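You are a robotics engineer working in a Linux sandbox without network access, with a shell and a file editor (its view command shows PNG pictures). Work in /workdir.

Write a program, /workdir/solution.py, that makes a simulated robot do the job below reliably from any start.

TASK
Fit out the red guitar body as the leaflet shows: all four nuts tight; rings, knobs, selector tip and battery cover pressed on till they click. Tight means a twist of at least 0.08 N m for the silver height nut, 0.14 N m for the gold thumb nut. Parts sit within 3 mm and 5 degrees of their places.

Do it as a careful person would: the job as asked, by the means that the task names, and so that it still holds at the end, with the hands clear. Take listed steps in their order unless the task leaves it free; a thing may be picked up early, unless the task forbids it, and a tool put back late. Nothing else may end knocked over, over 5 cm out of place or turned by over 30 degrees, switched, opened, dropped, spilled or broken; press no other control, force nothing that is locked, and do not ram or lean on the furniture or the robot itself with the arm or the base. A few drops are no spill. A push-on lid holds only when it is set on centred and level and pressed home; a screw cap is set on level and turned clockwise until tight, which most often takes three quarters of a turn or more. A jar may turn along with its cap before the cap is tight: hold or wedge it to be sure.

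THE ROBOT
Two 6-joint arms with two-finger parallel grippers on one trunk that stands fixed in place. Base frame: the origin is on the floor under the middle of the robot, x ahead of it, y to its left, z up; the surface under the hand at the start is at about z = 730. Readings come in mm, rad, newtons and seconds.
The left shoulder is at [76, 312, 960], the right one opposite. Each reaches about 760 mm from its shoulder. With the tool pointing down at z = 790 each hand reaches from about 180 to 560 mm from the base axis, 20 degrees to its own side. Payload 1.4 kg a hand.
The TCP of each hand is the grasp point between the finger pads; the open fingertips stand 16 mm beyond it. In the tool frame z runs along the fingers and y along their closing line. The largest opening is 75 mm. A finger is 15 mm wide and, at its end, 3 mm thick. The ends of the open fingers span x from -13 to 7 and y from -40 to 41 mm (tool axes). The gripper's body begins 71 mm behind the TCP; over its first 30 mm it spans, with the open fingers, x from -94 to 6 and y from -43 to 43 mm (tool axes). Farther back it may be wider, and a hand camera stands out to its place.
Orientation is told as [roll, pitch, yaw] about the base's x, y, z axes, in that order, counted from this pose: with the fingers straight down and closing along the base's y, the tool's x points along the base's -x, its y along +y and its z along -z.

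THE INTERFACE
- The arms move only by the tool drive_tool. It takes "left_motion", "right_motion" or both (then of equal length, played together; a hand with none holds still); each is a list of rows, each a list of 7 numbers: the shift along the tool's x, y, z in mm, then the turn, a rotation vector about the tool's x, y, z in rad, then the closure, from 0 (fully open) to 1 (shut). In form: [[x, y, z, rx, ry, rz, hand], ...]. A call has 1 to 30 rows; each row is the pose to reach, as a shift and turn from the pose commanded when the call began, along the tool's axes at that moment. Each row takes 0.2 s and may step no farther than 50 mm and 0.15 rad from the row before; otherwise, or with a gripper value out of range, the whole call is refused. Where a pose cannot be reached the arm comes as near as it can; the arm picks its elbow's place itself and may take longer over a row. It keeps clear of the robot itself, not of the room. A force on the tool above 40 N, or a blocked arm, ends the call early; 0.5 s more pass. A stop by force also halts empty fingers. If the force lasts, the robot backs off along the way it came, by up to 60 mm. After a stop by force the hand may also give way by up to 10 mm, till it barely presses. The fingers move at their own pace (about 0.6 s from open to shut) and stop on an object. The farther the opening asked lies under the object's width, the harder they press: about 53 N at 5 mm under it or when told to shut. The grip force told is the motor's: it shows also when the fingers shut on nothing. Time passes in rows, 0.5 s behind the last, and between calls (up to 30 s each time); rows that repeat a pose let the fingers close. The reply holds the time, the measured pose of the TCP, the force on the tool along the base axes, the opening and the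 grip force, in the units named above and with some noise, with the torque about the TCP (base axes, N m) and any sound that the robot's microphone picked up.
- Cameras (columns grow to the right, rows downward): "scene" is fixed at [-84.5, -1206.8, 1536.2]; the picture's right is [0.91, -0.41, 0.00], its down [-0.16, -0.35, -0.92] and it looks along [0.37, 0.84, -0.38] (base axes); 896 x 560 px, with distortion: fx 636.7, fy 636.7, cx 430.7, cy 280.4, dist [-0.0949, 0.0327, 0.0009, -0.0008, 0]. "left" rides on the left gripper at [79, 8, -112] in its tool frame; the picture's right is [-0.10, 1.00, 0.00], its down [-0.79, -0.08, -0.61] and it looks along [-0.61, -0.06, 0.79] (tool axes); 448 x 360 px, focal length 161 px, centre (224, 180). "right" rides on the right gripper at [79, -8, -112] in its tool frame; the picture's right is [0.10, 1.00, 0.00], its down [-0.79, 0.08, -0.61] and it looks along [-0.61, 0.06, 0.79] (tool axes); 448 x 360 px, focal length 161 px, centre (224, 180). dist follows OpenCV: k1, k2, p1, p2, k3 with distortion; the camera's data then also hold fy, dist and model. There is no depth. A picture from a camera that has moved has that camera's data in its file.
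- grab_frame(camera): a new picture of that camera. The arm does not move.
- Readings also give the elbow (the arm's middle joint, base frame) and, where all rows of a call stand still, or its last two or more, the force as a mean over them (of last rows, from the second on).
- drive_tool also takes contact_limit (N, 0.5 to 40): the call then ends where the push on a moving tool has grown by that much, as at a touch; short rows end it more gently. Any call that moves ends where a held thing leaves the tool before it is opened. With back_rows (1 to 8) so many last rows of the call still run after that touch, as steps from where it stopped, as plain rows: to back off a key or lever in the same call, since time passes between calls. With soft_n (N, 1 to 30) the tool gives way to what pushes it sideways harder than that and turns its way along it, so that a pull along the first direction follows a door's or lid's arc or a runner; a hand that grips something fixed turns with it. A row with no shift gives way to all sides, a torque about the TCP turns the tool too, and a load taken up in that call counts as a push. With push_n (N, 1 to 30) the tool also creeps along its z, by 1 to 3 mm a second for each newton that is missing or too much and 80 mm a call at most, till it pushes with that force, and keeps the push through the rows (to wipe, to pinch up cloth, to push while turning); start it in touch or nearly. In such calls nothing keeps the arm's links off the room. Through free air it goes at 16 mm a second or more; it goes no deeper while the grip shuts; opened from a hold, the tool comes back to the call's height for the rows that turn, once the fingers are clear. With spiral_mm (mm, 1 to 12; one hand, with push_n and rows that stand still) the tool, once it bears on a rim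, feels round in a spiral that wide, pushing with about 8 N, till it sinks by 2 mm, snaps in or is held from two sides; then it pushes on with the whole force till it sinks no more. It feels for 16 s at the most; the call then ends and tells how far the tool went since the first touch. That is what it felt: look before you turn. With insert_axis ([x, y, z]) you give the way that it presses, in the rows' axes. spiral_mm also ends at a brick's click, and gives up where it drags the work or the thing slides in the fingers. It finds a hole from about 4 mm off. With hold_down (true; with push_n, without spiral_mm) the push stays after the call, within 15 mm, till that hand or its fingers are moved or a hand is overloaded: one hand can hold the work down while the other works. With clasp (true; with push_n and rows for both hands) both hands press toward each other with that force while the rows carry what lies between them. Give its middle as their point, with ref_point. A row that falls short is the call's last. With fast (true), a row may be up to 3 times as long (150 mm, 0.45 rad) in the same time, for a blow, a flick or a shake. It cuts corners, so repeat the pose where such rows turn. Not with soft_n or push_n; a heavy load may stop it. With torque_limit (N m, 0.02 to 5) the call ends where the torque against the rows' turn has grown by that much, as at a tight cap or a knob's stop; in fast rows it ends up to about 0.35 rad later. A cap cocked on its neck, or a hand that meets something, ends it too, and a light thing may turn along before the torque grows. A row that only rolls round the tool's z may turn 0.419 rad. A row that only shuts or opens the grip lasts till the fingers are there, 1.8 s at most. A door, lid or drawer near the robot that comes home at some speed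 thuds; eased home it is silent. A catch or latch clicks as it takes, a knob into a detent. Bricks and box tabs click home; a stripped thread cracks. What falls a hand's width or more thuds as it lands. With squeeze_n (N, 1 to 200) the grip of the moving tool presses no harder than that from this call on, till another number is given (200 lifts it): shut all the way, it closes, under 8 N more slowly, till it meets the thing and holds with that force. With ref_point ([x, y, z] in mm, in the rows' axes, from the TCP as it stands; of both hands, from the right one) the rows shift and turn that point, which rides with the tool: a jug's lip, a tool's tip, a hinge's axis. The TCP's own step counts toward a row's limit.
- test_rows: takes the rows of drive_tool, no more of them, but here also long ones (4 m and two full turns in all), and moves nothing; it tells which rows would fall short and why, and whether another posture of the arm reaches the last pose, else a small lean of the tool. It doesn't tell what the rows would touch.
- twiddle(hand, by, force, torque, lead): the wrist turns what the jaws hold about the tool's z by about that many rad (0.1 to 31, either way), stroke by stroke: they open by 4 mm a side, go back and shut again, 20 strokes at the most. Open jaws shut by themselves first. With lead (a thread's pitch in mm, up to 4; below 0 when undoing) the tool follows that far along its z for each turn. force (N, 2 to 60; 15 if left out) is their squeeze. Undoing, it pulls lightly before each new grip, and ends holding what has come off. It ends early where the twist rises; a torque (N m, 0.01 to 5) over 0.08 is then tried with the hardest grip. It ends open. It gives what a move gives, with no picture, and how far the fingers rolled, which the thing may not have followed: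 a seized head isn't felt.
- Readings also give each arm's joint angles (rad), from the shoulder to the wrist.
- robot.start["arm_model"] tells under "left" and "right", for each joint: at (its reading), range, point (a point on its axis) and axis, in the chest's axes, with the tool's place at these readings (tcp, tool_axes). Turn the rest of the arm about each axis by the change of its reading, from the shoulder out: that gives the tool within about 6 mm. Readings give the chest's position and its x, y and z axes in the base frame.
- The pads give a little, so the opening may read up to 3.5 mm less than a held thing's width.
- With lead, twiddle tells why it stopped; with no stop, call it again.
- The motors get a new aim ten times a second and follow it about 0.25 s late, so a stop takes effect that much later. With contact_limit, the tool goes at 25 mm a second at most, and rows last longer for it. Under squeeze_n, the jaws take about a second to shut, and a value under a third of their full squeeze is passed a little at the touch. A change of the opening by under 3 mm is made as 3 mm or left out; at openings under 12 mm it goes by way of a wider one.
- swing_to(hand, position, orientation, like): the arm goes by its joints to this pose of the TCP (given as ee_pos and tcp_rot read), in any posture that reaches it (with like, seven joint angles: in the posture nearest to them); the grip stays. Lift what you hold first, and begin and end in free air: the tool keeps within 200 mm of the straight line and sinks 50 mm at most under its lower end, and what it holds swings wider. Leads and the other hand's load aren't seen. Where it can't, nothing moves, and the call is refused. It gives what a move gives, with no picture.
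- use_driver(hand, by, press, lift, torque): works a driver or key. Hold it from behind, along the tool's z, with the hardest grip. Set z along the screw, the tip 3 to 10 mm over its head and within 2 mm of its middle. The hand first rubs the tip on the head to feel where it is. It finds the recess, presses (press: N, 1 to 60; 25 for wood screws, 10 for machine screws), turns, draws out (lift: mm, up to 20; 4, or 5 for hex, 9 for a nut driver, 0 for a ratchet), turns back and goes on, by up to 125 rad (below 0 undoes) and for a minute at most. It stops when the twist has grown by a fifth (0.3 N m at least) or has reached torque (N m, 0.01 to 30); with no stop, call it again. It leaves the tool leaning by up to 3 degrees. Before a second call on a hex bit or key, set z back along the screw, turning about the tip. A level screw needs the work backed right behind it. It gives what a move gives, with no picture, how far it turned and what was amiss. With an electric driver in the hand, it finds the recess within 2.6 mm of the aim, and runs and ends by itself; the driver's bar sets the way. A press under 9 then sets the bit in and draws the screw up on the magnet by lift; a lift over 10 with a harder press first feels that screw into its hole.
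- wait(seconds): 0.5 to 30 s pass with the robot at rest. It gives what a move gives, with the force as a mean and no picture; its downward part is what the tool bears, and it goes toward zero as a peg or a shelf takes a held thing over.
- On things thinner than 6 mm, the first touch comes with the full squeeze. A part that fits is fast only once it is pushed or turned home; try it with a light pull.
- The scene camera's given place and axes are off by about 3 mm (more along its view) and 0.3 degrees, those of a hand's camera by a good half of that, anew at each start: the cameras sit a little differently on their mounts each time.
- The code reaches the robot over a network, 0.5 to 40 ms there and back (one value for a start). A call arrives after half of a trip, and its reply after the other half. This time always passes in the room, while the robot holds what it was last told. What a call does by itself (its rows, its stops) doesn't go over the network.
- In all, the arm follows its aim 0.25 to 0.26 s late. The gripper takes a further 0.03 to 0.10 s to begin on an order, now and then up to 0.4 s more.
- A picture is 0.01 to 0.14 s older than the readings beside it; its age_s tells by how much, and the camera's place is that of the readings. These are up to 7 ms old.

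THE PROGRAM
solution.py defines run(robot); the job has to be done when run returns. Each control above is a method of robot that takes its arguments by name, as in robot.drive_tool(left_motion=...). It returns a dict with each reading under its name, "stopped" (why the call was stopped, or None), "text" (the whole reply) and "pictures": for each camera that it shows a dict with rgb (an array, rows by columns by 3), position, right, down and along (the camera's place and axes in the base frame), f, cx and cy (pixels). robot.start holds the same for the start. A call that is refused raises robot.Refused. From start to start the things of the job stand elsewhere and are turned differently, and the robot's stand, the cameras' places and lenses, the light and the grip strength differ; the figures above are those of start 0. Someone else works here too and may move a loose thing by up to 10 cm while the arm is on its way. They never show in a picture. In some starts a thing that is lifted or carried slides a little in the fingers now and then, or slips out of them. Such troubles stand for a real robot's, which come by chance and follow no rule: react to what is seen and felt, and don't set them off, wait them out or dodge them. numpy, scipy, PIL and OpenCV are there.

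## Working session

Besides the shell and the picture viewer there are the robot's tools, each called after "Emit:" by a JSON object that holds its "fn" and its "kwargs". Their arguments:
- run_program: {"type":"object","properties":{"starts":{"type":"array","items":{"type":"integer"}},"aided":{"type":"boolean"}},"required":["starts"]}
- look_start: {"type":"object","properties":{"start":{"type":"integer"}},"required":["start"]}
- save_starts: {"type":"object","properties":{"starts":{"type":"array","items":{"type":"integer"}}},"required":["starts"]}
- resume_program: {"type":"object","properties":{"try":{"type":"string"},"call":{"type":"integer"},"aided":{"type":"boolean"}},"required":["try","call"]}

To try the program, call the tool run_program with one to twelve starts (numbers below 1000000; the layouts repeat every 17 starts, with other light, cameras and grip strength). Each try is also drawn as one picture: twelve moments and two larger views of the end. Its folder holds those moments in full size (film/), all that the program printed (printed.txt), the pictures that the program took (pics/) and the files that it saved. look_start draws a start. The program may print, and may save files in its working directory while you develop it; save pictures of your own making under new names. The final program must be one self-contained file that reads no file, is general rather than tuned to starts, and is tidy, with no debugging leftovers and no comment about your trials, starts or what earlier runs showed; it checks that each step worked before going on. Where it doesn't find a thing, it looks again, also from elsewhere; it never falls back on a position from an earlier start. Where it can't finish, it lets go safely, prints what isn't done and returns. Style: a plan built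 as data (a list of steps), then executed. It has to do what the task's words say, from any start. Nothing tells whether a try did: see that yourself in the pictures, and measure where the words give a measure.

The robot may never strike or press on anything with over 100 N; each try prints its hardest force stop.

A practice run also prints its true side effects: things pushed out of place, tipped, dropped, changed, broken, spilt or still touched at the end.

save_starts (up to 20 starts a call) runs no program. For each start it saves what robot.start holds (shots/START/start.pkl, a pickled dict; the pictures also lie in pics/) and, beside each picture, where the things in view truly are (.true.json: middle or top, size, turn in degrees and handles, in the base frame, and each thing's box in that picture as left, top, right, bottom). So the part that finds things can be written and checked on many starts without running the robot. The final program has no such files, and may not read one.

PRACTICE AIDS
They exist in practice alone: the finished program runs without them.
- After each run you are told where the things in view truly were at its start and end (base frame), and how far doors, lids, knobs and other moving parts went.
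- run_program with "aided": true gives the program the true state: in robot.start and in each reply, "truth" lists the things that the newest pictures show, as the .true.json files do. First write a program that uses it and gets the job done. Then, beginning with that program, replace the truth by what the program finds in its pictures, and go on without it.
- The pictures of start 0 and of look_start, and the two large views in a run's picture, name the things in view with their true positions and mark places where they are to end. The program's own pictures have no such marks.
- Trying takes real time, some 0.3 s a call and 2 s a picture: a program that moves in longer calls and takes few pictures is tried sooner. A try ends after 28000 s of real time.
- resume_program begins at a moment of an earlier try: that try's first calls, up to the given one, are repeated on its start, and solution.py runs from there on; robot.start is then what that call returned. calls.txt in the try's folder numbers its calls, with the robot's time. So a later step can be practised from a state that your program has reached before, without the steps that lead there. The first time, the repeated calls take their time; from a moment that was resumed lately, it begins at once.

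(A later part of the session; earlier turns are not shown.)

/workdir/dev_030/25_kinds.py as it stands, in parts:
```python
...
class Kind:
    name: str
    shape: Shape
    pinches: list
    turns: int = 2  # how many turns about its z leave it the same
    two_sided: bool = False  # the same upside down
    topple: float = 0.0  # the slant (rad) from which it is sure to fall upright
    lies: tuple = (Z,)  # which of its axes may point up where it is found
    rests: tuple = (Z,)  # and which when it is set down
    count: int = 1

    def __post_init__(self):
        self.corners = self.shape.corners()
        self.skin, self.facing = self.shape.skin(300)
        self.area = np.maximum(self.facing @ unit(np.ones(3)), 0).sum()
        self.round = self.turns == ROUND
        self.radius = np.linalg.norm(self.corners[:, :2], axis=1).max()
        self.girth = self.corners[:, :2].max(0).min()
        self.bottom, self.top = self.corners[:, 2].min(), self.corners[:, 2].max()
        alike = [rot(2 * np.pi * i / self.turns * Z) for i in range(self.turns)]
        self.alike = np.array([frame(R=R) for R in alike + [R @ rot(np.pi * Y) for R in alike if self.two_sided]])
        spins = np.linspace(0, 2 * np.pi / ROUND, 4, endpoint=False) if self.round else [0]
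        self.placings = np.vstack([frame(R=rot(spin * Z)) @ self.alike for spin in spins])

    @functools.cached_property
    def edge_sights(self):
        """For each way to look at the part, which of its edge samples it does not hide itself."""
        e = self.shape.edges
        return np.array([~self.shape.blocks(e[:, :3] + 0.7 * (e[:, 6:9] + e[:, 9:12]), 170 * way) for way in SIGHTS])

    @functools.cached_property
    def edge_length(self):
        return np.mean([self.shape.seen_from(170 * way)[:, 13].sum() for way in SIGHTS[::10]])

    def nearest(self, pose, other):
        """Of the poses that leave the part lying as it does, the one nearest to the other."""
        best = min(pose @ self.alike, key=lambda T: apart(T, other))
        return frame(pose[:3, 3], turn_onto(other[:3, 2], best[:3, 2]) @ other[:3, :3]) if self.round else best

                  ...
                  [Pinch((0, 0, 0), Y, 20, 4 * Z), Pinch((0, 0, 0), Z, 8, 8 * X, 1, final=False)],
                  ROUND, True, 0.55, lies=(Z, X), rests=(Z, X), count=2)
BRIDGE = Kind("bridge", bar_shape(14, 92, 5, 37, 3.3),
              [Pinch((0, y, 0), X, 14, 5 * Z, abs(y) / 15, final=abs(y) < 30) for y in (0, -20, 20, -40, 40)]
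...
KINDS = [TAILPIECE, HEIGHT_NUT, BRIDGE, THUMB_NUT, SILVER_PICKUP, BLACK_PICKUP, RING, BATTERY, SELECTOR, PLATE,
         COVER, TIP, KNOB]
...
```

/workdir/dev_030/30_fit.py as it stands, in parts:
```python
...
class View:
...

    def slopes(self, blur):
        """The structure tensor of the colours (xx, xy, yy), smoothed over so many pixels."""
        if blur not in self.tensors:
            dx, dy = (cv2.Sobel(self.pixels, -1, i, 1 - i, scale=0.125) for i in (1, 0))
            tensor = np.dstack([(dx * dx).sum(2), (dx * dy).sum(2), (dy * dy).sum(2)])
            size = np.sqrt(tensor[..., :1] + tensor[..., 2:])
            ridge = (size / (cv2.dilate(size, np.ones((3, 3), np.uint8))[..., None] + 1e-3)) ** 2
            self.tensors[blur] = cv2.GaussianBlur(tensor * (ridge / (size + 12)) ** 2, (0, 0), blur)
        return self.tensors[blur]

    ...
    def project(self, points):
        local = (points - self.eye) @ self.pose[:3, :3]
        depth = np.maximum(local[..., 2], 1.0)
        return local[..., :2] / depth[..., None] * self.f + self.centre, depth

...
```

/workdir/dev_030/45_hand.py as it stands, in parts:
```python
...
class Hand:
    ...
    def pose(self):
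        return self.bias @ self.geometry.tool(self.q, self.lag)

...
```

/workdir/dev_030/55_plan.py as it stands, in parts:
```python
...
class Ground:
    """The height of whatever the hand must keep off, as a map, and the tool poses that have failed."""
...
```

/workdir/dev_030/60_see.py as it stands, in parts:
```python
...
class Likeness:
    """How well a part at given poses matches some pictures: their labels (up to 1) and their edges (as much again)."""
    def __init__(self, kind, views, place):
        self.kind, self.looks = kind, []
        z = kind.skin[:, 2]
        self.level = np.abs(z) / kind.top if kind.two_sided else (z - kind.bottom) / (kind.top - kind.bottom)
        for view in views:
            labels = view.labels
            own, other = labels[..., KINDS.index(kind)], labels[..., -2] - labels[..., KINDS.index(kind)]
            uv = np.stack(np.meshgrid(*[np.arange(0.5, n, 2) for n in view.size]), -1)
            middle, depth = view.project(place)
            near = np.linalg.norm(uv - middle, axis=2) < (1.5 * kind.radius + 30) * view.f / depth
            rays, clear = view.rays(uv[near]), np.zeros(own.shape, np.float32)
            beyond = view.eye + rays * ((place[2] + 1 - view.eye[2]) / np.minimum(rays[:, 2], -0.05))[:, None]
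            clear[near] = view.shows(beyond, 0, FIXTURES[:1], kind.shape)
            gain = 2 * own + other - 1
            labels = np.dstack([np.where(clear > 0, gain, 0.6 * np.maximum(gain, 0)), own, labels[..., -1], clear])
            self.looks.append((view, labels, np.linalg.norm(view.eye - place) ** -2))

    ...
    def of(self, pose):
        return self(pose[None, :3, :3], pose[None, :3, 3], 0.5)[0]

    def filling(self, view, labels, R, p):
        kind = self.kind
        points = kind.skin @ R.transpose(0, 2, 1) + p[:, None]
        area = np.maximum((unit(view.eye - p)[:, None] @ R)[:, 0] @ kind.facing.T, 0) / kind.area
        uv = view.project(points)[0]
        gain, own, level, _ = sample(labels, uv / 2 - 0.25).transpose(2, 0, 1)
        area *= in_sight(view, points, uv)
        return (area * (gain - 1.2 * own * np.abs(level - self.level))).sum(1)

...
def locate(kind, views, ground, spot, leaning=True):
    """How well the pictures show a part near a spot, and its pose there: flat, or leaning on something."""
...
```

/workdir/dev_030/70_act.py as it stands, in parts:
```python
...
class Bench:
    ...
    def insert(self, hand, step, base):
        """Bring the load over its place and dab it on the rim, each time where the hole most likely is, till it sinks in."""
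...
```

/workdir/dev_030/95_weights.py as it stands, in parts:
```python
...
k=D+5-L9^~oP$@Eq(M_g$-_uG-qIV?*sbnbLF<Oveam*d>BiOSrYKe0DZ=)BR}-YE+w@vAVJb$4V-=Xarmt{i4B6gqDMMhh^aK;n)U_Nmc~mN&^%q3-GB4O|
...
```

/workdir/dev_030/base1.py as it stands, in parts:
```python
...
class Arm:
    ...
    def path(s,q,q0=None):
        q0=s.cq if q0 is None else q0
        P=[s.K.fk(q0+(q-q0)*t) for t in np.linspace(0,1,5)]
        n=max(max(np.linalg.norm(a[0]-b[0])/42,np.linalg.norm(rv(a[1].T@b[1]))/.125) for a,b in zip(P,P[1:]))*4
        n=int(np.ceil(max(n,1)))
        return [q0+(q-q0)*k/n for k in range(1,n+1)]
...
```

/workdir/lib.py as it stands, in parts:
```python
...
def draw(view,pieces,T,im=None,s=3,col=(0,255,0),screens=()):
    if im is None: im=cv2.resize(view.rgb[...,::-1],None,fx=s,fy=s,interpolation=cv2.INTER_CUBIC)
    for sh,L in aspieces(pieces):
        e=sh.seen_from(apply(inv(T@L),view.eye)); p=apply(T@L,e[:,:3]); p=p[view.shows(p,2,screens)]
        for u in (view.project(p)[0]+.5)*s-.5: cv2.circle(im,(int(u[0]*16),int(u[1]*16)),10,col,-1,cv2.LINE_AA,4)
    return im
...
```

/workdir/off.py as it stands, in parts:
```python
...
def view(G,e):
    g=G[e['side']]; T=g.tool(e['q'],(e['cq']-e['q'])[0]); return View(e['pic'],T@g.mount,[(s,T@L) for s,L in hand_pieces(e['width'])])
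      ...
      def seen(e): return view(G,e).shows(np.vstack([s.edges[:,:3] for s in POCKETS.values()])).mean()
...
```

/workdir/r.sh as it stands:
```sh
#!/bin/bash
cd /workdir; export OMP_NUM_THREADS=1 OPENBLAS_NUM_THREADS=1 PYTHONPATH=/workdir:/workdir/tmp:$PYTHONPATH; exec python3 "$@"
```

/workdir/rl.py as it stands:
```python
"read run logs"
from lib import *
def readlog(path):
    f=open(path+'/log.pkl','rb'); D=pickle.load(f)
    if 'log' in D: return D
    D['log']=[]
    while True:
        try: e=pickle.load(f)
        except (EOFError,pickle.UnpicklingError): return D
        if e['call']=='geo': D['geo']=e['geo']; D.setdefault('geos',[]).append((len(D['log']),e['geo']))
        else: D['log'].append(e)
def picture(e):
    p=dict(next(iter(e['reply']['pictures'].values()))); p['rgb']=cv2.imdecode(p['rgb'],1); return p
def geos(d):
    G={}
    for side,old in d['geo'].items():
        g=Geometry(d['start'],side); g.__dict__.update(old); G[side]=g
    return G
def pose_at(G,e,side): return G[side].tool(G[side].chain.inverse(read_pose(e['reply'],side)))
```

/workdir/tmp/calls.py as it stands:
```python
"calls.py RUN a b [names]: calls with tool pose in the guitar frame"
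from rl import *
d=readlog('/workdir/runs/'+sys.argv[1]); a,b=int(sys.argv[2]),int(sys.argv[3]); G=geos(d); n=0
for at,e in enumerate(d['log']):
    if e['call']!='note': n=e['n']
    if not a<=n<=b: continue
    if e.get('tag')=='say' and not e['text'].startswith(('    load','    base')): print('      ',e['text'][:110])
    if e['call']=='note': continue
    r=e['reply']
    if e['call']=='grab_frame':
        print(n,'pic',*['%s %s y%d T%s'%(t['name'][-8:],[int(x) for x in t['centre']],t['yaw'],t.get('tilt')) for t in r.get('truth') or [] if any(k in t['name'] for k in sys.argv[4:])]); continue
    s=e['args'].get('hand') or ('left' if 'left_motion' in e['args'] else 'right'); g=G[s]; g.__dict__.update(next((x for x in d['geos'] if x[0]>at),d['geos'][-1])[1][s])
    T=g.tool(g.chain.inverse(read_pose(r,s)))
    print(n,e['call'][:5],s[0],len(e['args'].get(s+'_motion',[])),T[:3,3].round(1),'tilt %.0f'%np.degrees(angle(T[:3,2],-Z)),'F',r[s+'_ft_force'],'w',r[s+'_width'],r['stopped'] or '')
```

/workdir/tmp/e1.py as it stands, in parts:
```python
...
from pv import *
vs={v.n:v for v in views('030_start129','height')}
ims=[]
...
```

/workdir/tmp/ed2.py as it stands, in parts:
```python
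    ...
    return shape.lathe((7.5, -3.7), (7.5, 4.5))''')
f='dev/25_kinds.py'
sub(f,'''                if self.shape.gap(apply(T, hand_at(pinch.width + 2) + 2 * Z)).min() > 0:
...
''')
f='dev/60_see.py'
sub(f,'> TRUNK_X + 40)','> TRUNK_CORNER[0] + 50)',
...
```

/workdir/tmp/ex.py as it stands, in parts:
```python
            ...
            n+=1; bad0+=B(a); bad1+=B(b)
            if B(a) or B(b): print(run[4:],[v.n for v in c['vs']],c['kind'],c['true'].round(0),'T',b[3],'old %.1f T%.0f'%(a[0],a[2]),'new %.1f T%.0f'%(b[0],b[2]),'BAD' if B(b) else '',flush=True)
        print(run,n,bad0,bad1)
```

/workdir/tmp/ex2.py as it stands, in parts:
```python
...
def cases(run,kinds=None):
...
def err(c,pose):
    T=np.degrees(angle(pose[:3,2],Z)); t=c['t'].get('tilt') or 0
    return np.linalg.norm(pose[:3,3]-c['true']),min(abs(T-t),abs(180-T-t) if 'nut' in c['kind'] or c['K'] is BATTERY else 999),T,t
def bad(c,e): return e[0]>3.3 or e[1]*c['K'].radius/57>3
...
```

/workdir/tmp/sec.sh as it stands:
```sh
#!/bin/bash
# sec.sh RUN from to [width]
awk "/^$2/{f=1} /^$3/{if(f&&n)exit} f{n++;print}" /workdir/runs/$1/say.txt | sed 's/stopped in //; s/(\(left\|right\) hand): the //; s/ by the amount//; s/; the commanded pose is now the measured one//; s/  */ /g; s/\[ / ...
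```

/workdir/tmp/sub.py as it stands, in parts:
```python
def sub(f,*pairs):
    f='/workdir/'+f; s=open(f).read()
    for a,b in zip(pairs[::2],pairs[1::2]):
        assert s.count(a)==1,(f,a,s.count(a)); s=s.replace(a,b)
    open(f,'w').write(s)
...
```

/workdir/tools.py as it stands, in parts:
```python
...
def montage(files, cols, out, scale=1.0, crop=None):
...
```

View /workdir/tmp/a.png

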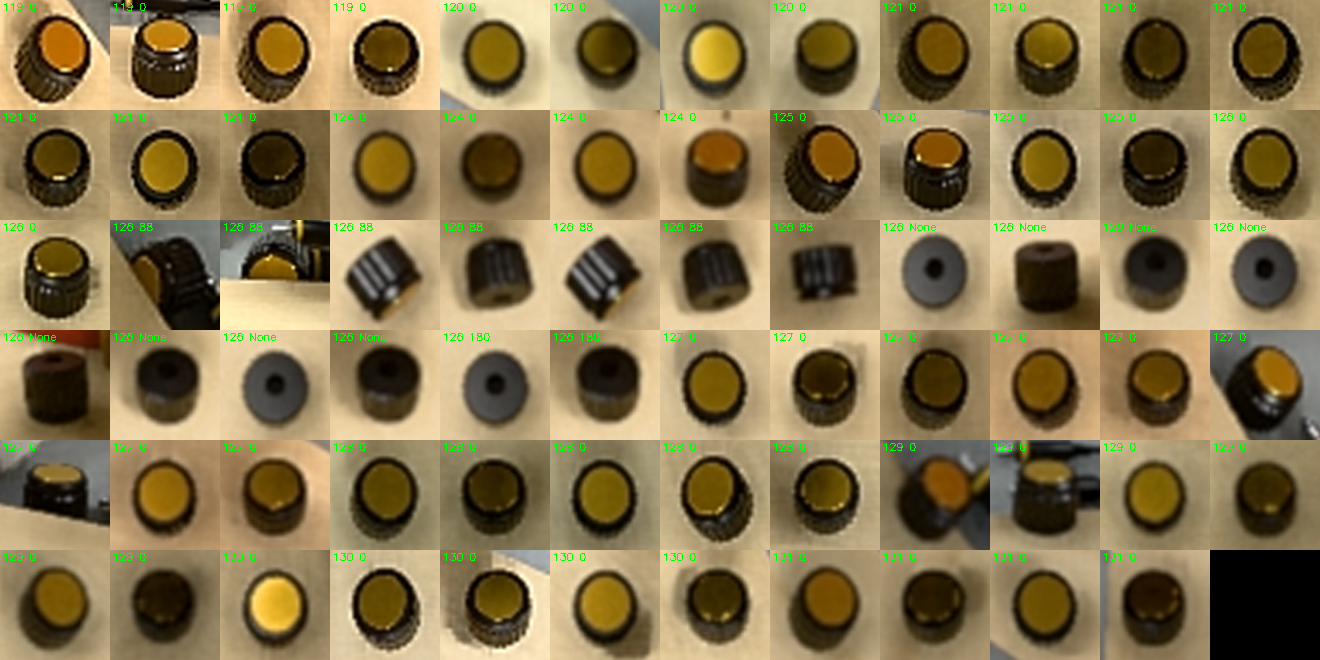

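```bash
cd /workdir && cat tmp/sub.py && python3 - <<'E'
import sys; sys.path.insert(0,'/workdir/tmp')
from sub import *
sub('dev/25_kinds.py','''    count: int = 1

''','''    count: int = 1
    gold: float = None  # the height over which it is gold, if its colour tells how it lies

''',
'''ROUND, True, 0.55, lies=(Z, X), rests=(Z, X), count=2)
SILVER''','''ROUND, True, 0.55, lies=(Z, X), rests=(Z, X), count=2, gold=-np.inf)
SILVER''',
'''rests=(Z, X), count=2)
KINDS''','''rests=(Z, X), count=2, gold=8.3)
KINDS''')
sub('dev/30_fit.py','''    def slopes(self, blur):''','''    @functools.cached_property
    def gold(self):
        """How much each spot of the labels has the colour of gold."""
        r, g, b = cv2.resize(self.pixels, None, fx=0.5, fy=0.5, interpolation=cv2.INTER_AREA).transpose(2, 0, 1)
        return np.clip((0.55 - (b + 3) / (g + 3)) / 0.2, 0, 1)

    def slopes(self, blur):''')
sub('dev/60_see.py','''        self.level = np.abs(z) / kind.top if kind.two_sided else (z - kind.bottom) / (kind.top - kind.bottom)
''','''        self.level = (z - kind.bottom) / (kind.top - kind.bottom) if kind.gold is None else z > kind.gold
''','''            labels = np.dstack([np.where(clear > 0, gain, 0.6 * np.maximum(gain, 0)), own, labels[..., -1], clear])
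''','''            cue = (own * (not kind.two_sided), labels[..., -1]) if kind.gold is None else ((own + other) * clear, view.gold)
            labels = np.dstack([np.where(clear > 0, gain, 0.6 * np.maximum(gain, 0)), *cue, clear])
''','''        gain, own, level, _ =''','''        gain, trust, level, _ =''','''1.2 * own * np.abs(level''','''1.2 * trust * np.abs(level''')
E
cat > tmp/e4.py <<'E'
"e4.py RUN kinds.. : locate anew; montage of the odd ones"
import sys; sys.path.insert(0,'/workdir/tmp')
from ex2 import *
ims=[]; n=nb0=nb1=0; seen=collections.Counter(); vals=[]
for c in cases(sys.argv[1],[k.replace('_',' ') for k in sys.argv[2:]]):
    if c['true'] is None:
        if c['kind']!='knob': continue
        c['true']=c['pose'][:3,3]; c['t']={'tilt':180}
    if c['run']=='030_start129': c['true']=np.r_[c['pose'][:2,3],c['true'][2]]
    key=(c['run'],c['kind'],tuple((c['true']/6).round()),len(c['vs'])>1); seen[key]+=1
    if seen[key]>2: continue
    a=err(c,c['pose']); val,pose=locate(c['K'],c['vs'],Ground(c['others']),c['spot']); b=err(c,pose); n+=1; nb0+=bad(c,a); nb1+=bad(c,b)
    like=[Likeness(c['K'],[v],pose[:3,3]).of(pose) for v in c['vs']]; vals.append(min(like))
    if bad(c,a) or bad(c,b) or b[3]>10 or min(like)<.3:
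        if bad(c,a) or bad(c,b) or min(like)<.3: print(c['run'][9:],[v.n for v in c['vs']],c['kind'],'T',b[3],'old %.1f T%.0f'%(a[0],a[2]),'new %.1f T%.0f'%(b[0],b[2]),np.round(like,2),'BAD' if bad(c,b) else '',flush=True)
        v=c['vs'][-1]; p=c['true']; r=2*c['K'].radius*v.f/v.project(p)[1]
        im=cv2.resize(v.rgb[...,::-1],None,fx=6,fy=6,interpolation=cv2.INTER_CUBIC); o=cut(draw(v,c['K'].shape,pose,im,6),v,p,r,6,150)
        cv2.putText(o,'%s %d/%d T%.0f'%(c['run'][-3:],v.n,len(c['vs']),b[2]),(2,10),0,.4,(0,0,255) if bad(c,b) else (255,255,0),1); ims.append(o)
print(n,nb0,nb1); montage(ims[:63],9,'tmp/a.png')
E
time ./r.sh tmp/e4.py 030 thumb_nut knob height_nut
```

```text
def sub(f,*pairs):
    f='/workdir/'+f; s=open(f).read()
    for a,b in zip(pairs[::2],pairs[1::2]):
        assert s.count(a)==1,(f,a,s.count(a)); s=s.replace(a,b)
    open(f,'w').write(s)
def between(f,a,b,new):
    f='/workdir/'+f; s=open(f).read(); assert s.count(a)==1,(f,a,s.count(a)); i=s.index(a); j=s.index(b,i) if b else len(s)
    open(f,'w').write(s[:i]+new+s[j:])
121 [808] thumb nut T 90 old 4.9 T0 new 1.1 T90 [0.64] 
121 [808, 811] thumb nut T 90 old 4.6 T0 new 0.6 T90 [0.61 0.83] 
121 [977] thumb nut T 90 old 0.6 T90 new 0.7 T90 [0.18] 
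121 [977, 980] thumb nut T 90 old 0.6 T90 new 0.7 T90 [0.16 0.31] 
121 [1000] thumb nut T 90 old 0.6 T90 new 0.7 T90 [0.11] 
121 [1000, 1004] thumb nut T 90 old 0.8 T90 new 0.8 T90 [0.09 0.41] 
124 [759] thumb nut T 90 old 0.5 T90 new 0.4 T90 [0.09] 
124 [759, 762] thumb nut T 90 old 0.6 T90 new 0.6 T90 [0.07 0.86] 
126 [901] thumb nut T 90 old 0.7 T90 new 0.9 T90 [0.19] 
126 [901, 904] thumb nut T 90 old 0.6 T90 new 0.5 T90 [0.15 0.57] 
126 [1731] knob T 88 old 0.6 T90 new 0.8 T90 [0.14] 
126 [1731, 1734] knob T 88 old 2.3 T0 new 0.9 T90 [0.03 0.08] 
126 [1734] knob T 88 old 2.7 T0 new 1.5 T76 [0.2] 
126 [1764] knob T 88 old 1.6 T0 new 1.1 T90 [0.83] 
126 [1764, 1768] knob T 88 old 1.6 T0 new 1.0 T90 [0.81 0.67] 
126 [1949] knob T 88 old 1.7 T0 new 1.0 T90 [0.73] 
126 [1974] knob T 180 old 0.0 T180 new 0.1 T180 [0.2] 
126 [1974, 1977] knob T 180 old 0.0 T0 new 1.4 T180 [0.2  0.01] 
126 [1977] knob T 180 old 0.0 T0 new 6.5 T90 [0.34] BAD
126 [1977, 1981] knob T 180 old 0.0 T0 new 0.6 T180 [0.04 0.88] 
126 [2157, 2160] knob T 180 old 0.0 T0 new 1.6 T180 [ 0.34 -0.3 ] 
126 [2160] knob T 180 old 0.0 T0 new 6.0 T90 [0.08] BAD
126 [2160, 2163] knob T 180 old 0.0 T0 new 0.6 T180 [-0.25  0.93] 
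126 [2363] knob T 180 old 0.0 T0 new 1.6 T180 [0.92] 
127 [591] thumb nut T 0 old 0.1 T0 new 2.4 T18 [0.85] BAD
127 [865] thumb nut T 90 old 4.1 T0 new 0.7 T86 [0.31] 
127 [865, 868] thumb nut T 90 old 4.0 T0 new 0.7 T85 [0.33 0.37] 
127 [868, 871] thumb nut T 90 old 0.7 T90 new 0.6 T90 [0.28 0.44] 
127 [895] thumb nut T 90 old 4.5 T0 new 0.8 T90 [0.26] 
127 [895, 898] thumb nut T 90 old 0.9 T90 new 0.6 T90 [0.23 0.2 ] 
127 [895, 898, 901] thumb nut T 90 old 0.6 T90 new 0.7 T90 [0.25 0.16 0.33] 
127 [916] thumb nut T 90 old 5.5 T0 new 1.2 T90 [0.24] 
127 [916, 919] thumb nut T 90 old 1.3 T90 new 1.3 T90 [0.23 0.28] 
127 [916, 919, 922] thumb nut T 90 old 0.9 T90 new 0.8 T90 [0.22 0.28 0.38] 
127 [933] thumb nut T 90 old 4.1 T0 new 0.7 T90 [0.49] 
127 [933, 936] thumb nut T 90 old 0.6 T90 new 0.7 T90 [0.49 0.06] 
127 [933, 936, 939] thumb nut T 90 old 0.7 T90 new 0.7 T90 [ 0.49  0.04 -0.05] 
127 [1407] knob T 0 old 4.2 T0 new 4.2 T0 [1.36] BAD
127 [1439] knob T 0 old 3.9 T0 new 3.9 T0 [0.66] BAD
128 [92, 95] height nut T 0 old 0.4 T0 new 0.3 T0 [ 1.24 -0.  ] 
128 [254, 257] height nut T 0 old 0.5 T0 new 0.5 T0 [1.14 0.23] 
128 [616] thumb nut T 90 old 4.4 T0 new 0.9 T90 [0.54] 
128 [616, 619] thumb nut T 90 old 4.8 T0 new 0.8 T90 [0.52 0.83] 
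128 [765, 768] thumb nut T 90 old 1.1 T90 new 1.1 T90 [ 0.3  -0.22] 
130 [93, 96] height nut T 0 old 0.5 T0 new 0.4 T0 [1.36 0.28] 
130 [390, 393] height nut T 0 old 0.4 T0 new 0.6 T0 [1.17 0.07] 
214 23 5
real	3m41.497s
user	3m26.009s
sys	0m1.258s
```

View /workdir/tmp/a.png

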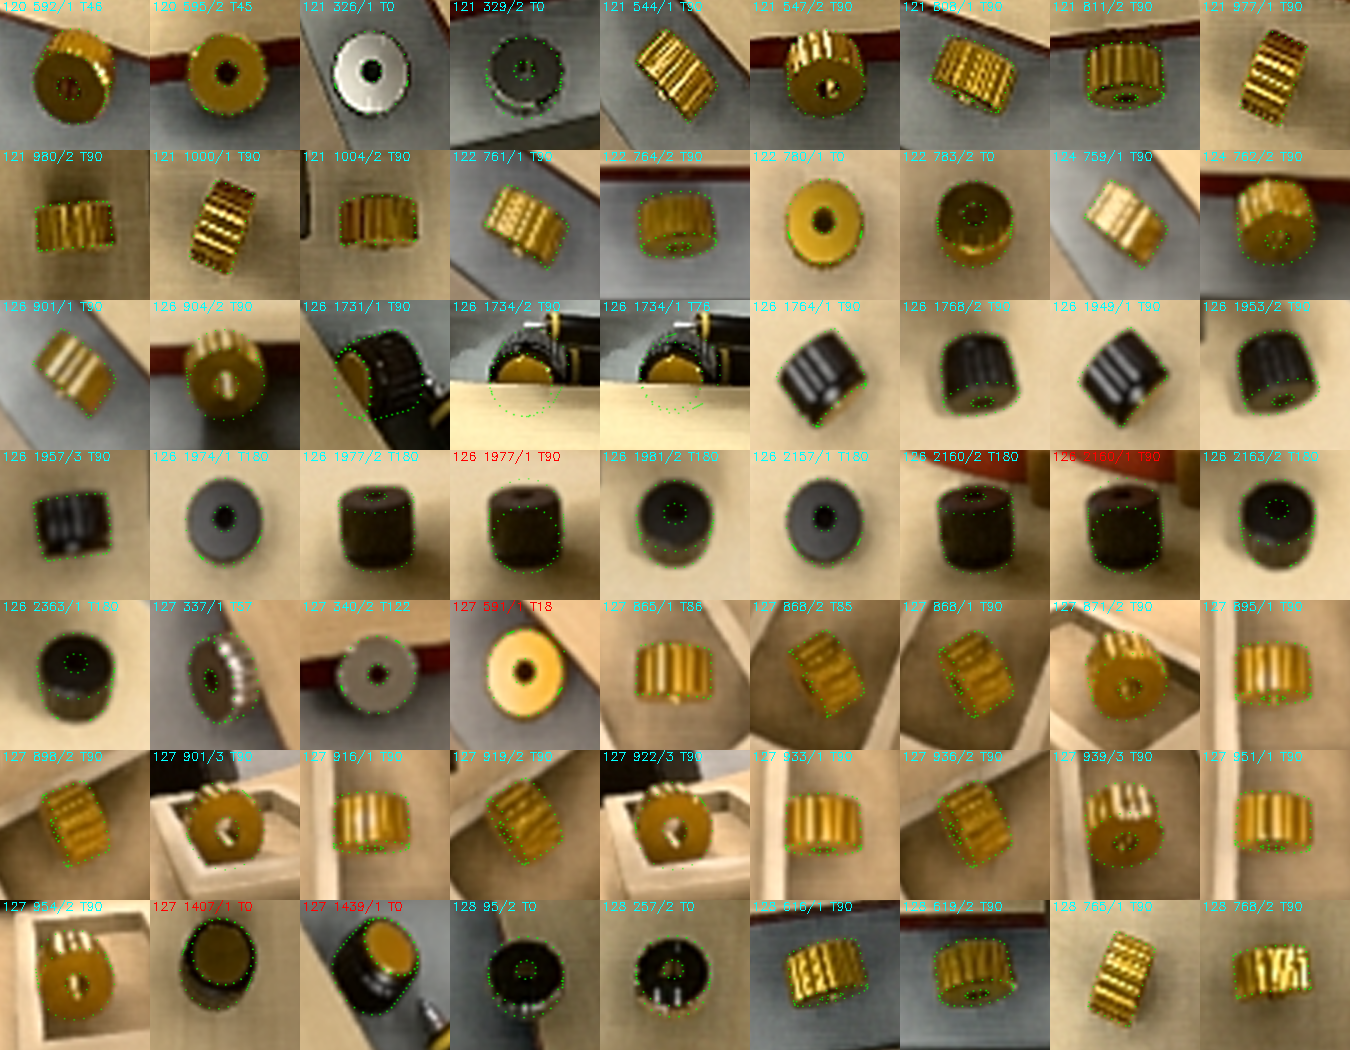

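```bash
cd /workdir && awk '/^thumb nut/{f++} /^silver pickup/{f=0} f==2' runs/030_start127/say.txt | sed 's/  */ /g' | grep "tilt\|width\|plan" | cut -c1-100; ./r.sh tmp/calls.py 030_start127 868 896 thumb ring | cut -c1-190
```

```text
 plan 3.1 take 1.3 onward 1.7 stops 0
 plan 12.0 take 1.1 onward 1.7 stops 63
 plan 12.0 take 1.1 onward 1.7 stops 63
 left tilt 38 final False opening 39 miss [0.2 0.3 1.8]
 width 24.0 of 21.0
 TROUBLE the thumb nut did not lie between the fingers as planned | 
 plan 3.1 take 1.3 onward 1.7 stops 0
 plan 12.6 take 1.1 onward 1.7 stops 63
 plan 12.6 take 1.1 onward 1.7 stops 63
 left tilt 8 final False opening 39 miss [ 0.1 -0.3 -0.7]
 width 24.1 of 21.0
 TROUBLE the thumb nut did not lie between the fingers as planned | 
 plan 3.2 take 1.3 onward 1.7 stops 0
 plan 12.7 take 1.5 onward 1.7 stops 63
 left tilt 60 final False opening 39 miss [1.2 0.5 0.1]
 width 23.8 of 21.0
 TROUBLE the thumb nut did not lie between the fingers as planned | 
 plan 3.2 take 1.3 onward 1.7 stops 0
 plan 12.6 take 1.4 onward 1.7 stops 63
 left tilt 23 final False opening 39 miss [ 1.3 0. -2.2]
 width 24.1 of 21.0
 TROUBLE the thumb nut did not lie between the fingers as planned | 
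 plan 13.5 take 2.0 onward 1.7 stops 63
 left tilt 45 final False opening 39 miss [0.1 0.5 1.3]
 width 24.1 of 21.0
 TROUBLE the thumb nut did not lie between the fingers as planned | 
 FAILED at step 3 of the leaflet, the thumb nut did not lie between the fingers as planned
868 pic kup ring [682, 462, 746] y-57 T14 kup ring [445, 405, 746] y-4 T0 humb nut [446, 392, 752] y143 T90 humb nut [611, 165, 800] y87 T0
         seen [0.3, 0.09] [0.55, 0.35] [-348.9 -120.4  -30. ] T0 err [-0.3 -0.3 -4. ] trueT 90
         seen [0.17] [0.6] [-349.  -120.3  -25.6] T90 err [-0.4 -0.2  0.4] trueT 90
           plan 12.0 take 1.1 onward 1.7 stops 63
869 drive l 20 [-343.7 -125.6   26.7] tilt 37 F [0.4, -0.2, -0.2] w 38.9 
870 swing l 0 [-344.  -125.6   26.7] tilt 37 F [-0.3, -0.3, -0.3] w 38.9 
871 pic kup ring [682, 462, 746] y-57 T14 kup ring [445, 405, 746] y-4 T0 humb nut [446, 392, 752] y143 T90 humb nut [611, 165, 800] y87 T0
         seen [0.14, 0.53] [0.58, 0.66] [-348.3 -120.5  -25.6] T90 err [ 0.4 -0.4  0.4] trueT 90
           plan 12.0 take 1.1 onward 1.7 stops 63
872 drive l 16 [-343.1 -124.1    3.7] tilt 38 F [-0.5, 0.8, -0.4] w 38.9 
873 drive l 13 [-344.1 -121.2  -12.2] tilt 38 F [1.3, 0.7, -0.2] w 38.9 
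874 drive l 10 [-343.6 -120.4  -12.6] tilt 38 F [0.0, 0.6, -0.7] w 38.9 
875 drive l 15 [-343.7 -122.2    4.4] tilt 38 F [1.7, -0.4, 0.0] w 38.9 
876 drive l 14 [-344.3 -121.7    5.3] tilt 38 F [0.2, 0.0, -0.1] w 38.9 
877 drive l 14 [-344.1 -123.8    4.1] tilt 38 F [1.9, -0.3, -0.5] w 38.9 
878 drive l 14 [-345.9 -122.3  -10.8] tilt 39 F [-1.4, -0.6, 2.8] w 38.9 
879 drive l 11 [-346.6 -121.5  -10.6] tilt 39 F [-0.6, -0.9, 2.0] w 38.9 
880 drive l 15 [-342.9 -123.1    4.4] tilt 38 F [0.9, 0.1, -1.0] w 38.9 
881 drive l 14 [-345.  -121.8  -10.5] tilt 39 F [1.6, -0.1, 3.2] w 38.9 
882 drive l 11 [-345.4 -121.3  -10.5] tilt 39 F [-1.4, -0.4, 1.6] w 38.9 
883 drive l 15 [-345.  -125.2    4.3] tilt 38 F [1.6, -0.7, -0.4] w 38.9 
884 drive l 14 [-343.9 -124.6    3.2] tilt 37 F [-0.1, -0.6, -1.0] w 38.9 
885 drive l 13 [-343.5 -123.4  -14.4] tilt 38 F [0.3, 1.0, 0.0] w 38.9 
         left tilt 38 final False opening 39 miss [0.2 0.3 1.8]
886 drive l 1 [-345.1 -121.4  -12.6] tilt 38 F [0.9, 0.3, 0.4] w 24.0 
         width 24.0 of 21.0
         TROUBLE the thumb nut did not lie between the fingers as planned | 
887 swing l 0 [-345.3 -121.5  -12.6] tilt 38 F [0.5, 0.1, -0.6] w 24.0 
888 drive l 1 [-345.4 -121.5  -12.6] tilt 38 F [-0.7, 0.1, 0.5] w 33.0 
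889 drive l 13 [-345.5 -120.7   76. ] tilt 39 F [0.6, 0.2, -2.0] w 33.0 
890 drive l 15 [-345.2  -78.1   78.6] tilt 1 F [-3.7, -0.3, -0.4] w 74.8 
891 swing l 0 [-345.2  -77.9   78.6] tilt 1 F [-0.2, -0.2, 0.6] w 74.8 
892 pic kup ring [682, 462, 746] y-57 T14 kup ring [468, 397, 746] y-34 T0 humb nut [454, 394, 752] y145 T90 humb nut [611, 165, 800] y87 T0
893 drive l 13 [-384.4  -88.4   61.8] tilt 1 F [1.4, -0.1, 0.3] w 74.8 
894 swing l 0 [-384.3  -88.6   61.7] tilt 1 F [0.7, -0.5, 0.4] w 74.8 
895 pic kup ring [682, 462, 746] y-57 T14 kup ring [468, 397, 746] y-34 T0 humb nut [454, 394, 752] y145 T90 humb nut [611, 165, 800] y87 T0
         seen [0.3] [0.44] [-352.6 -112.8  -30. ] T0 err [-1.9 -0.7 -4. ] trueT 90
           plan 3.1 take 1.3 onward 1.7 stops 0
896 drive l 17 [-355.2 -114.1   21.5] tilt 1 F [2.2, 0.7, -0.9] w 38.8 
```

```bash
cd /workdir && f(){ tmp/sec.sh 030_start$1 "$2" "$3" 140 | grep -v "^ load\|^ base\|^ press\|^ eased" | head -$4; echo; }; f 120 "ring" "battery" 24; f 125 "ring" "battery" 40; f 124 "selector" "control" 20; f 126 "silver pickup" "black" 44
```

```text
ring t 2447 call 1112 real 1719 cpu 150
 seen [1.27] [0.8] [-419. 151.4 -34.9] T7 err [-0.4 1.5 0.1] trueT 7
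 plan 23.3 take 3.1 onward 8.7 stops 40
 seen [1.19, 0.87] [0.8, 0.78] [-419.4 151. -34.8] T7 err [-0.8 1.1 0.2] trueT 7
 left tilt 47 final False opening 70 miss [-0.1 1.7 4.2]
 TROUBLE the fingers did not get round the ring | 
 seen [1.31] [0.69] [-419. 150.9 -36.5] T7 err [-0.3 1. -1.5] trueT 7
 plan 23.9 take 4.7 onward 8.7 stops 40
 seen [1.31, 0.86] [0.68, 0.79] [-419.2 149.1 -33.9] T7 err [-0.6 -0.8 1.1] trueT 7
 plan 23.3 take 4.4 onward 8.7 stops 40
 seen [1.3, 0.86, 0.75] [0.69, 0.79, 0.81] [-419.4 149.2 -34. ] T7 err [-0.8 -0.7 1. ] trueT 7
 left tilt 39 final False opening 24 miss [-0.3 -0.5 -1. ]
 width 4.8 of 6.2
 put at [180. -108. -36.] tilt 45 slant -0 lift 0.3 miss [-0.5 -1.2 0.3]
 seen [1.49] [0.74] [179.7 -110.9 -32. ] T0 err [0.4 0.2 0. ] trueT 0
 plan 11.4 take 1.8 onward 8.7 stops 0
 seen [1.49, 1.19] [0.74, 0.76] [179.8 -111. -32. ] T0 err [0.5 0.1 0. ] trueT 0
 right tilt 30 final True opening 70 miss [-0.6 1.4 0.6]
 width 50.7 of 52.0
 fitting at tilt 30 lift 0.0
 dab 0 aim [0. 0.] top 11.6 landed [0.3 -1.7 3.7] now [0.3 -1.7 3.7]
 heard: snap
ring t 2691 call 1206 real 1884 cpu 178
 seen [1.36] [0.82] [-302.1 83. -32. ] T0 err [-0.4 0.1 0. ] trueT 0

ring t 2192 call 1011 real 1410 cpu 83
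 seen [1.47] [0.82] [-399.4 155.9 -36.2] T10 err [-0.8 1. -1.2] trueT 10
 plan 19.6 take 3.8 onward 6.3 stops 40
 seen [1.41, 1.06] [0.82, 0.78] [-398.9 154.8 -34.5] T10 err [-0.3 -0.1 0.5] trueT 10
 left tilt 39 final False opening 70 miss [-0.7 -1.4 -1.6]
 width 50.8 of 52.0
 put at [150. -126. -36.] tilt 45 slant -0 lift 0.0 miss [0.2 0.6 1.9]
 seen [1.41] [0.72] [-296.5 126.5 -32. ] T0 err [0.2 0.6 0. ] trueT 1
 plan 11.7 take 3.1 onward 6.3 stops 0
 seen [1.39, 1.22] [0.72, 0.78] [-296.3 126.3 -32. ] T0 err [0.4 0.4 0. ] trueT 1
 left tilt 30 final True opening 70 miss [0.9 -0.2 -0.4]
 width 50.8 of 52.0
 fitting at tilt 29 lift 1.0
 dab 0 aim [0. 0.] top 11.6 landed [0.4 -0.2 11.1] now [0.8 1. 1.5]
 dab 1 aim [-0.5 0.5] top 11.6 landed [-0.9 -0.4 8.3] now [0.3 -0. 1.5]
 dab 2 aim [0. 1.] top 11.6 landed [-1. -0.2 7.4] now [0.4 0.6 1.3]
 dab 3 aim [0.2 1.2] top 11.6 landed [-0.8 -0.3 6. ] now [-0. 0.6 1.4]
 dab 4 aim [0.2 1.2] top 11.6 landed [-0.5 0.4 4.6] now [-0.5 0.4 4.6]
 TROUBLE the ring did not go in | 
 put at [-246. -96. -36.] tilt 29 slant -0 lift 1.1 miss [0.6 1.5 1.1]
 seen [1.6] [0.82] [-246.1 -94.5 -32. ] T0 err [-0.5 -0.4 0. ] trueT 0
 plan 12.9 take 1.8 onward 8.4 stops 32
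 seen [1.61, 1.33] [0.82, 0.78] [-246. -94.5 -32. ] T0 err [-0.3 -0.4 0. ] trueT 0
 left tilt 23 final True opening 70 miss [0.7 1.5 1.1]
 width 50.8 of 52.0
 fitting at tilt 23 lift 0.0
 dab 0 aim [0. 0.] top 11.6 landed [-0.1 -0.7 6.5] now [0.8 0.5 2.3]
 heard: snap | stops so far: 4
ring t 2486 call 1149 real 1617 cpu 105
 seen [1.34] [0.78] [151.1 -125.8 -32. ] T0 err [1.7 0.3 0. ] trueT 0
 plan 6.2 take 1.7 onward 4.1 stops 0
 seen [1.24, 0.83] [0.78, 0.79] [150.4 -125.7 -32. ] T0 err [1.1 0.4 0. ] trueT 0
 right tilt 8 final True opening 70 miss [0.1 1.4 0.5]
 width 50.8 of 52.0
 fitting at tilt 8 lift 0.0
 dab 0 aim [0. 0.] top 11.6 landed [0. -0.1 11.9] now [0.1 -0.8 2.7]
 heard: snap | stops so far: 4

selector t 2669 call 1215 real 1877 cpu 167
 seen [0.86] [0.6] [411.4 110.8 -15. ] T0 err [0.1 -0.1 0. ] trueT 0
 plan 10.5 take 3.1 onward 2.3 stops 7
 seen [0.84, 0.66] [0.59, 0.58] [411.4 110.9 -15. ] T0 err [0. -0. 0.] trueT 0
 right tilt 37 final True opening 33 miss [-0.4 -0.4 -1.4]
 width 29.4 of 15.0
 TROUBLE the selector did not lie between the fingers as planned | 
 seen [0.94] [0.61] [410.8 110.9 -15. ] T0 err [0.4 0. 0. ] trueT 0
 plan 10.5 take 3.3 onward 2.3 stops 7
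 seen [0.92, 0.81] [0.61, 0.59] [410.2 110.7 -15. ] T0 err [-0.1 -0.2 0. ] trueT 0
 right tilt 38 final True opening 33 miss [-0.1 1.7 -0.1]
 width 14.4 of 15.0
 fitting at tilt 39 lift 0.0
 dab 0 aim [0. 0.] top 16.0 landed [0. 0.7 13.3] now [-0.7 0.8 6.9]
 sink left 0.9 z 20.9 F [-0.5, 0.8, -0.4] w 14.4
 inspect 0.72/0.85 found 50/60 like 0.96 off [-0.7 0.8 6.6 0.8 -0.3 -0. ] true [64.3 -78.1 5. ] yaw 132.0 T 0
 inspect 0.73/0.79 found 125/138 like 1.14 off [-0.6 0.9 1.5 0.1 0.1 -0. ] true [64.3 -78.1 5. ] yaw 132.0 T 0

silver pickup t 2497 call 1124 real 1726 cpu 143
 seen [0.05] [0.84] [-452. -104.5 -29.3] T90 err [0.6 -0.4 -0.3] trueT 90
 plan 18.7 take 4.1 onward 5.7 stops 110
 seen [-0.07, 0.37] [0.72, 0.67] [-453.1 -104.8 -29.3] T90 err [-0.5 -0.7 -0.3] trueT 90
 plan 19.4 take 2.1 onward 5.7 stops 110
 seen [0.05, 0.18, -0.08] [0.85, 0.49, 0.82] [-452.3 -104.8 -29.3] T90 err [0.4 -0.7 -0.3] trueT 90
 plan 18.7 take 4.1 onward 5.7 stops 110
 seen [0.41, -0.26, 0.65] [0.69, 0.59, 0.64] [-453.7 -104.4 -29.3] T90 err [-1.1 -0.3 -0.3] trueT 90
 plan 19.4 take 2.1 onward 5.7 stops 110
 seen [-0.24] [0.72] [-452.4 -105.2 -29.3] T90 err [0.3 -1.1 -0.3] trueT 90
 seen [-0.15] [0.68] [-452.9 -105.2 -29.3] T90 err [-0.2 -1.1 -0.3] trueT 90
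 seen [0.03] [0.83] [-452.2 -104. -29.3] T90 err [0.4 0.1 -0.3] trueT 90
 plan inf take inf onward 5.7 stops 0
 seen [-0.24] [0.71] [-454. -104. -29.3] T90 err [-1.4 0.1 -0.3] trueT 90
 seen [0.0] [0.7] [-453.1 -102.5 -29.3] T90 err [-0.4 1.6 -0.3] trueT 90
 plan 19.4 take 2.1 onward 5.7 stops 110
 seen [-0.08, 0.12] [0.6, 0.76] [-452.6 -104.1 -29.3] T90 err [0. -0. -0.3] trueT 90
 plan 18.7 take 4.1 onward 5.7 stops 110
 seen [-0.05, -0.03, 0.38] [0.67, 0.48, 0.66] [-453. -104.5 -29.3] T90 err [-0.3 -0.4 -0.3] trueT 90
 seen [0.53] [0.48] [-479. -98.5 -35. ] T0 err [-26.4 5.6 -6. ] trueT 90
 plan inf take inf onward 5.7 stops 0
 slide by [6. 0. 0.] left tilt 0
 miss [-1.4 2.6 3.8] z -2.6 F [0.0, -1.0, 9.0] w 0.0
 miss [1.9 1.9 4.2] z -2.2 F [7.3, 4.5, 2.0] w 0.0
 seen [0.09] [0.84] [-441.6 -104.1 -29.3] T90 err [2.1 1. -0.3] trueT 90
 plan 19.3 take 2.2 onward 5.7 stops 110
 seen [0.08, 0.07] [0.83, 0.82] [-441.7 -104.4 -29.3] T90 err [2. 0.7 -0.3] trueT 90
 left tilt 23 final False opening 75 miss [0.3 0.3 2. ]
 width 69.5 of 70.0
 put at [-348. -114. -36.] tilt 61 slant 6 lift 0.0 miss [-0.2 -0.2 -1.3]
 seen [1.13] [0.7] [-350.6 -114.7 -23. ] T0 err [0.1 -0.6 0. ] trueT 0
 plan inf take inf onward 5.7 stops 0
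 TROUBLE no way was found to take the silver pickup | 
 seen [1.06] [0.63] [-350.4 -115. -23. ] T0 err [0.2 -0.9 0. ] trueT 0
 plan inf take inf onward 5.7 stops 0
 seen [1.01] [0.69] [-350.9 -114.9 -23. ] T0 err [-0.3 -0.8 0. ] trueT 0
 plan inf take inf onward 5.7 stops 0
 TROUBLE there is no room to take the silver pickup | 
 seen [1.11] [0.62] [-350.3 -114.7 -23. ] T0 err [0.3 -0.6 0. ] trueT 0
 plan 7.4 take 1.1 onward 5.7 stops 0
 seen [1.1, 1.01] [0.62, 0.65] [-350.4 -114.6 -23. ] T0 err [0.3 -0.5 0. ] trueT 0
 left tilt 30 final True opening 56 miss [0.1 -0.1 1.2]
 width 37.2 of 38.0
 fitting at tilt 30 lift 0.0
```

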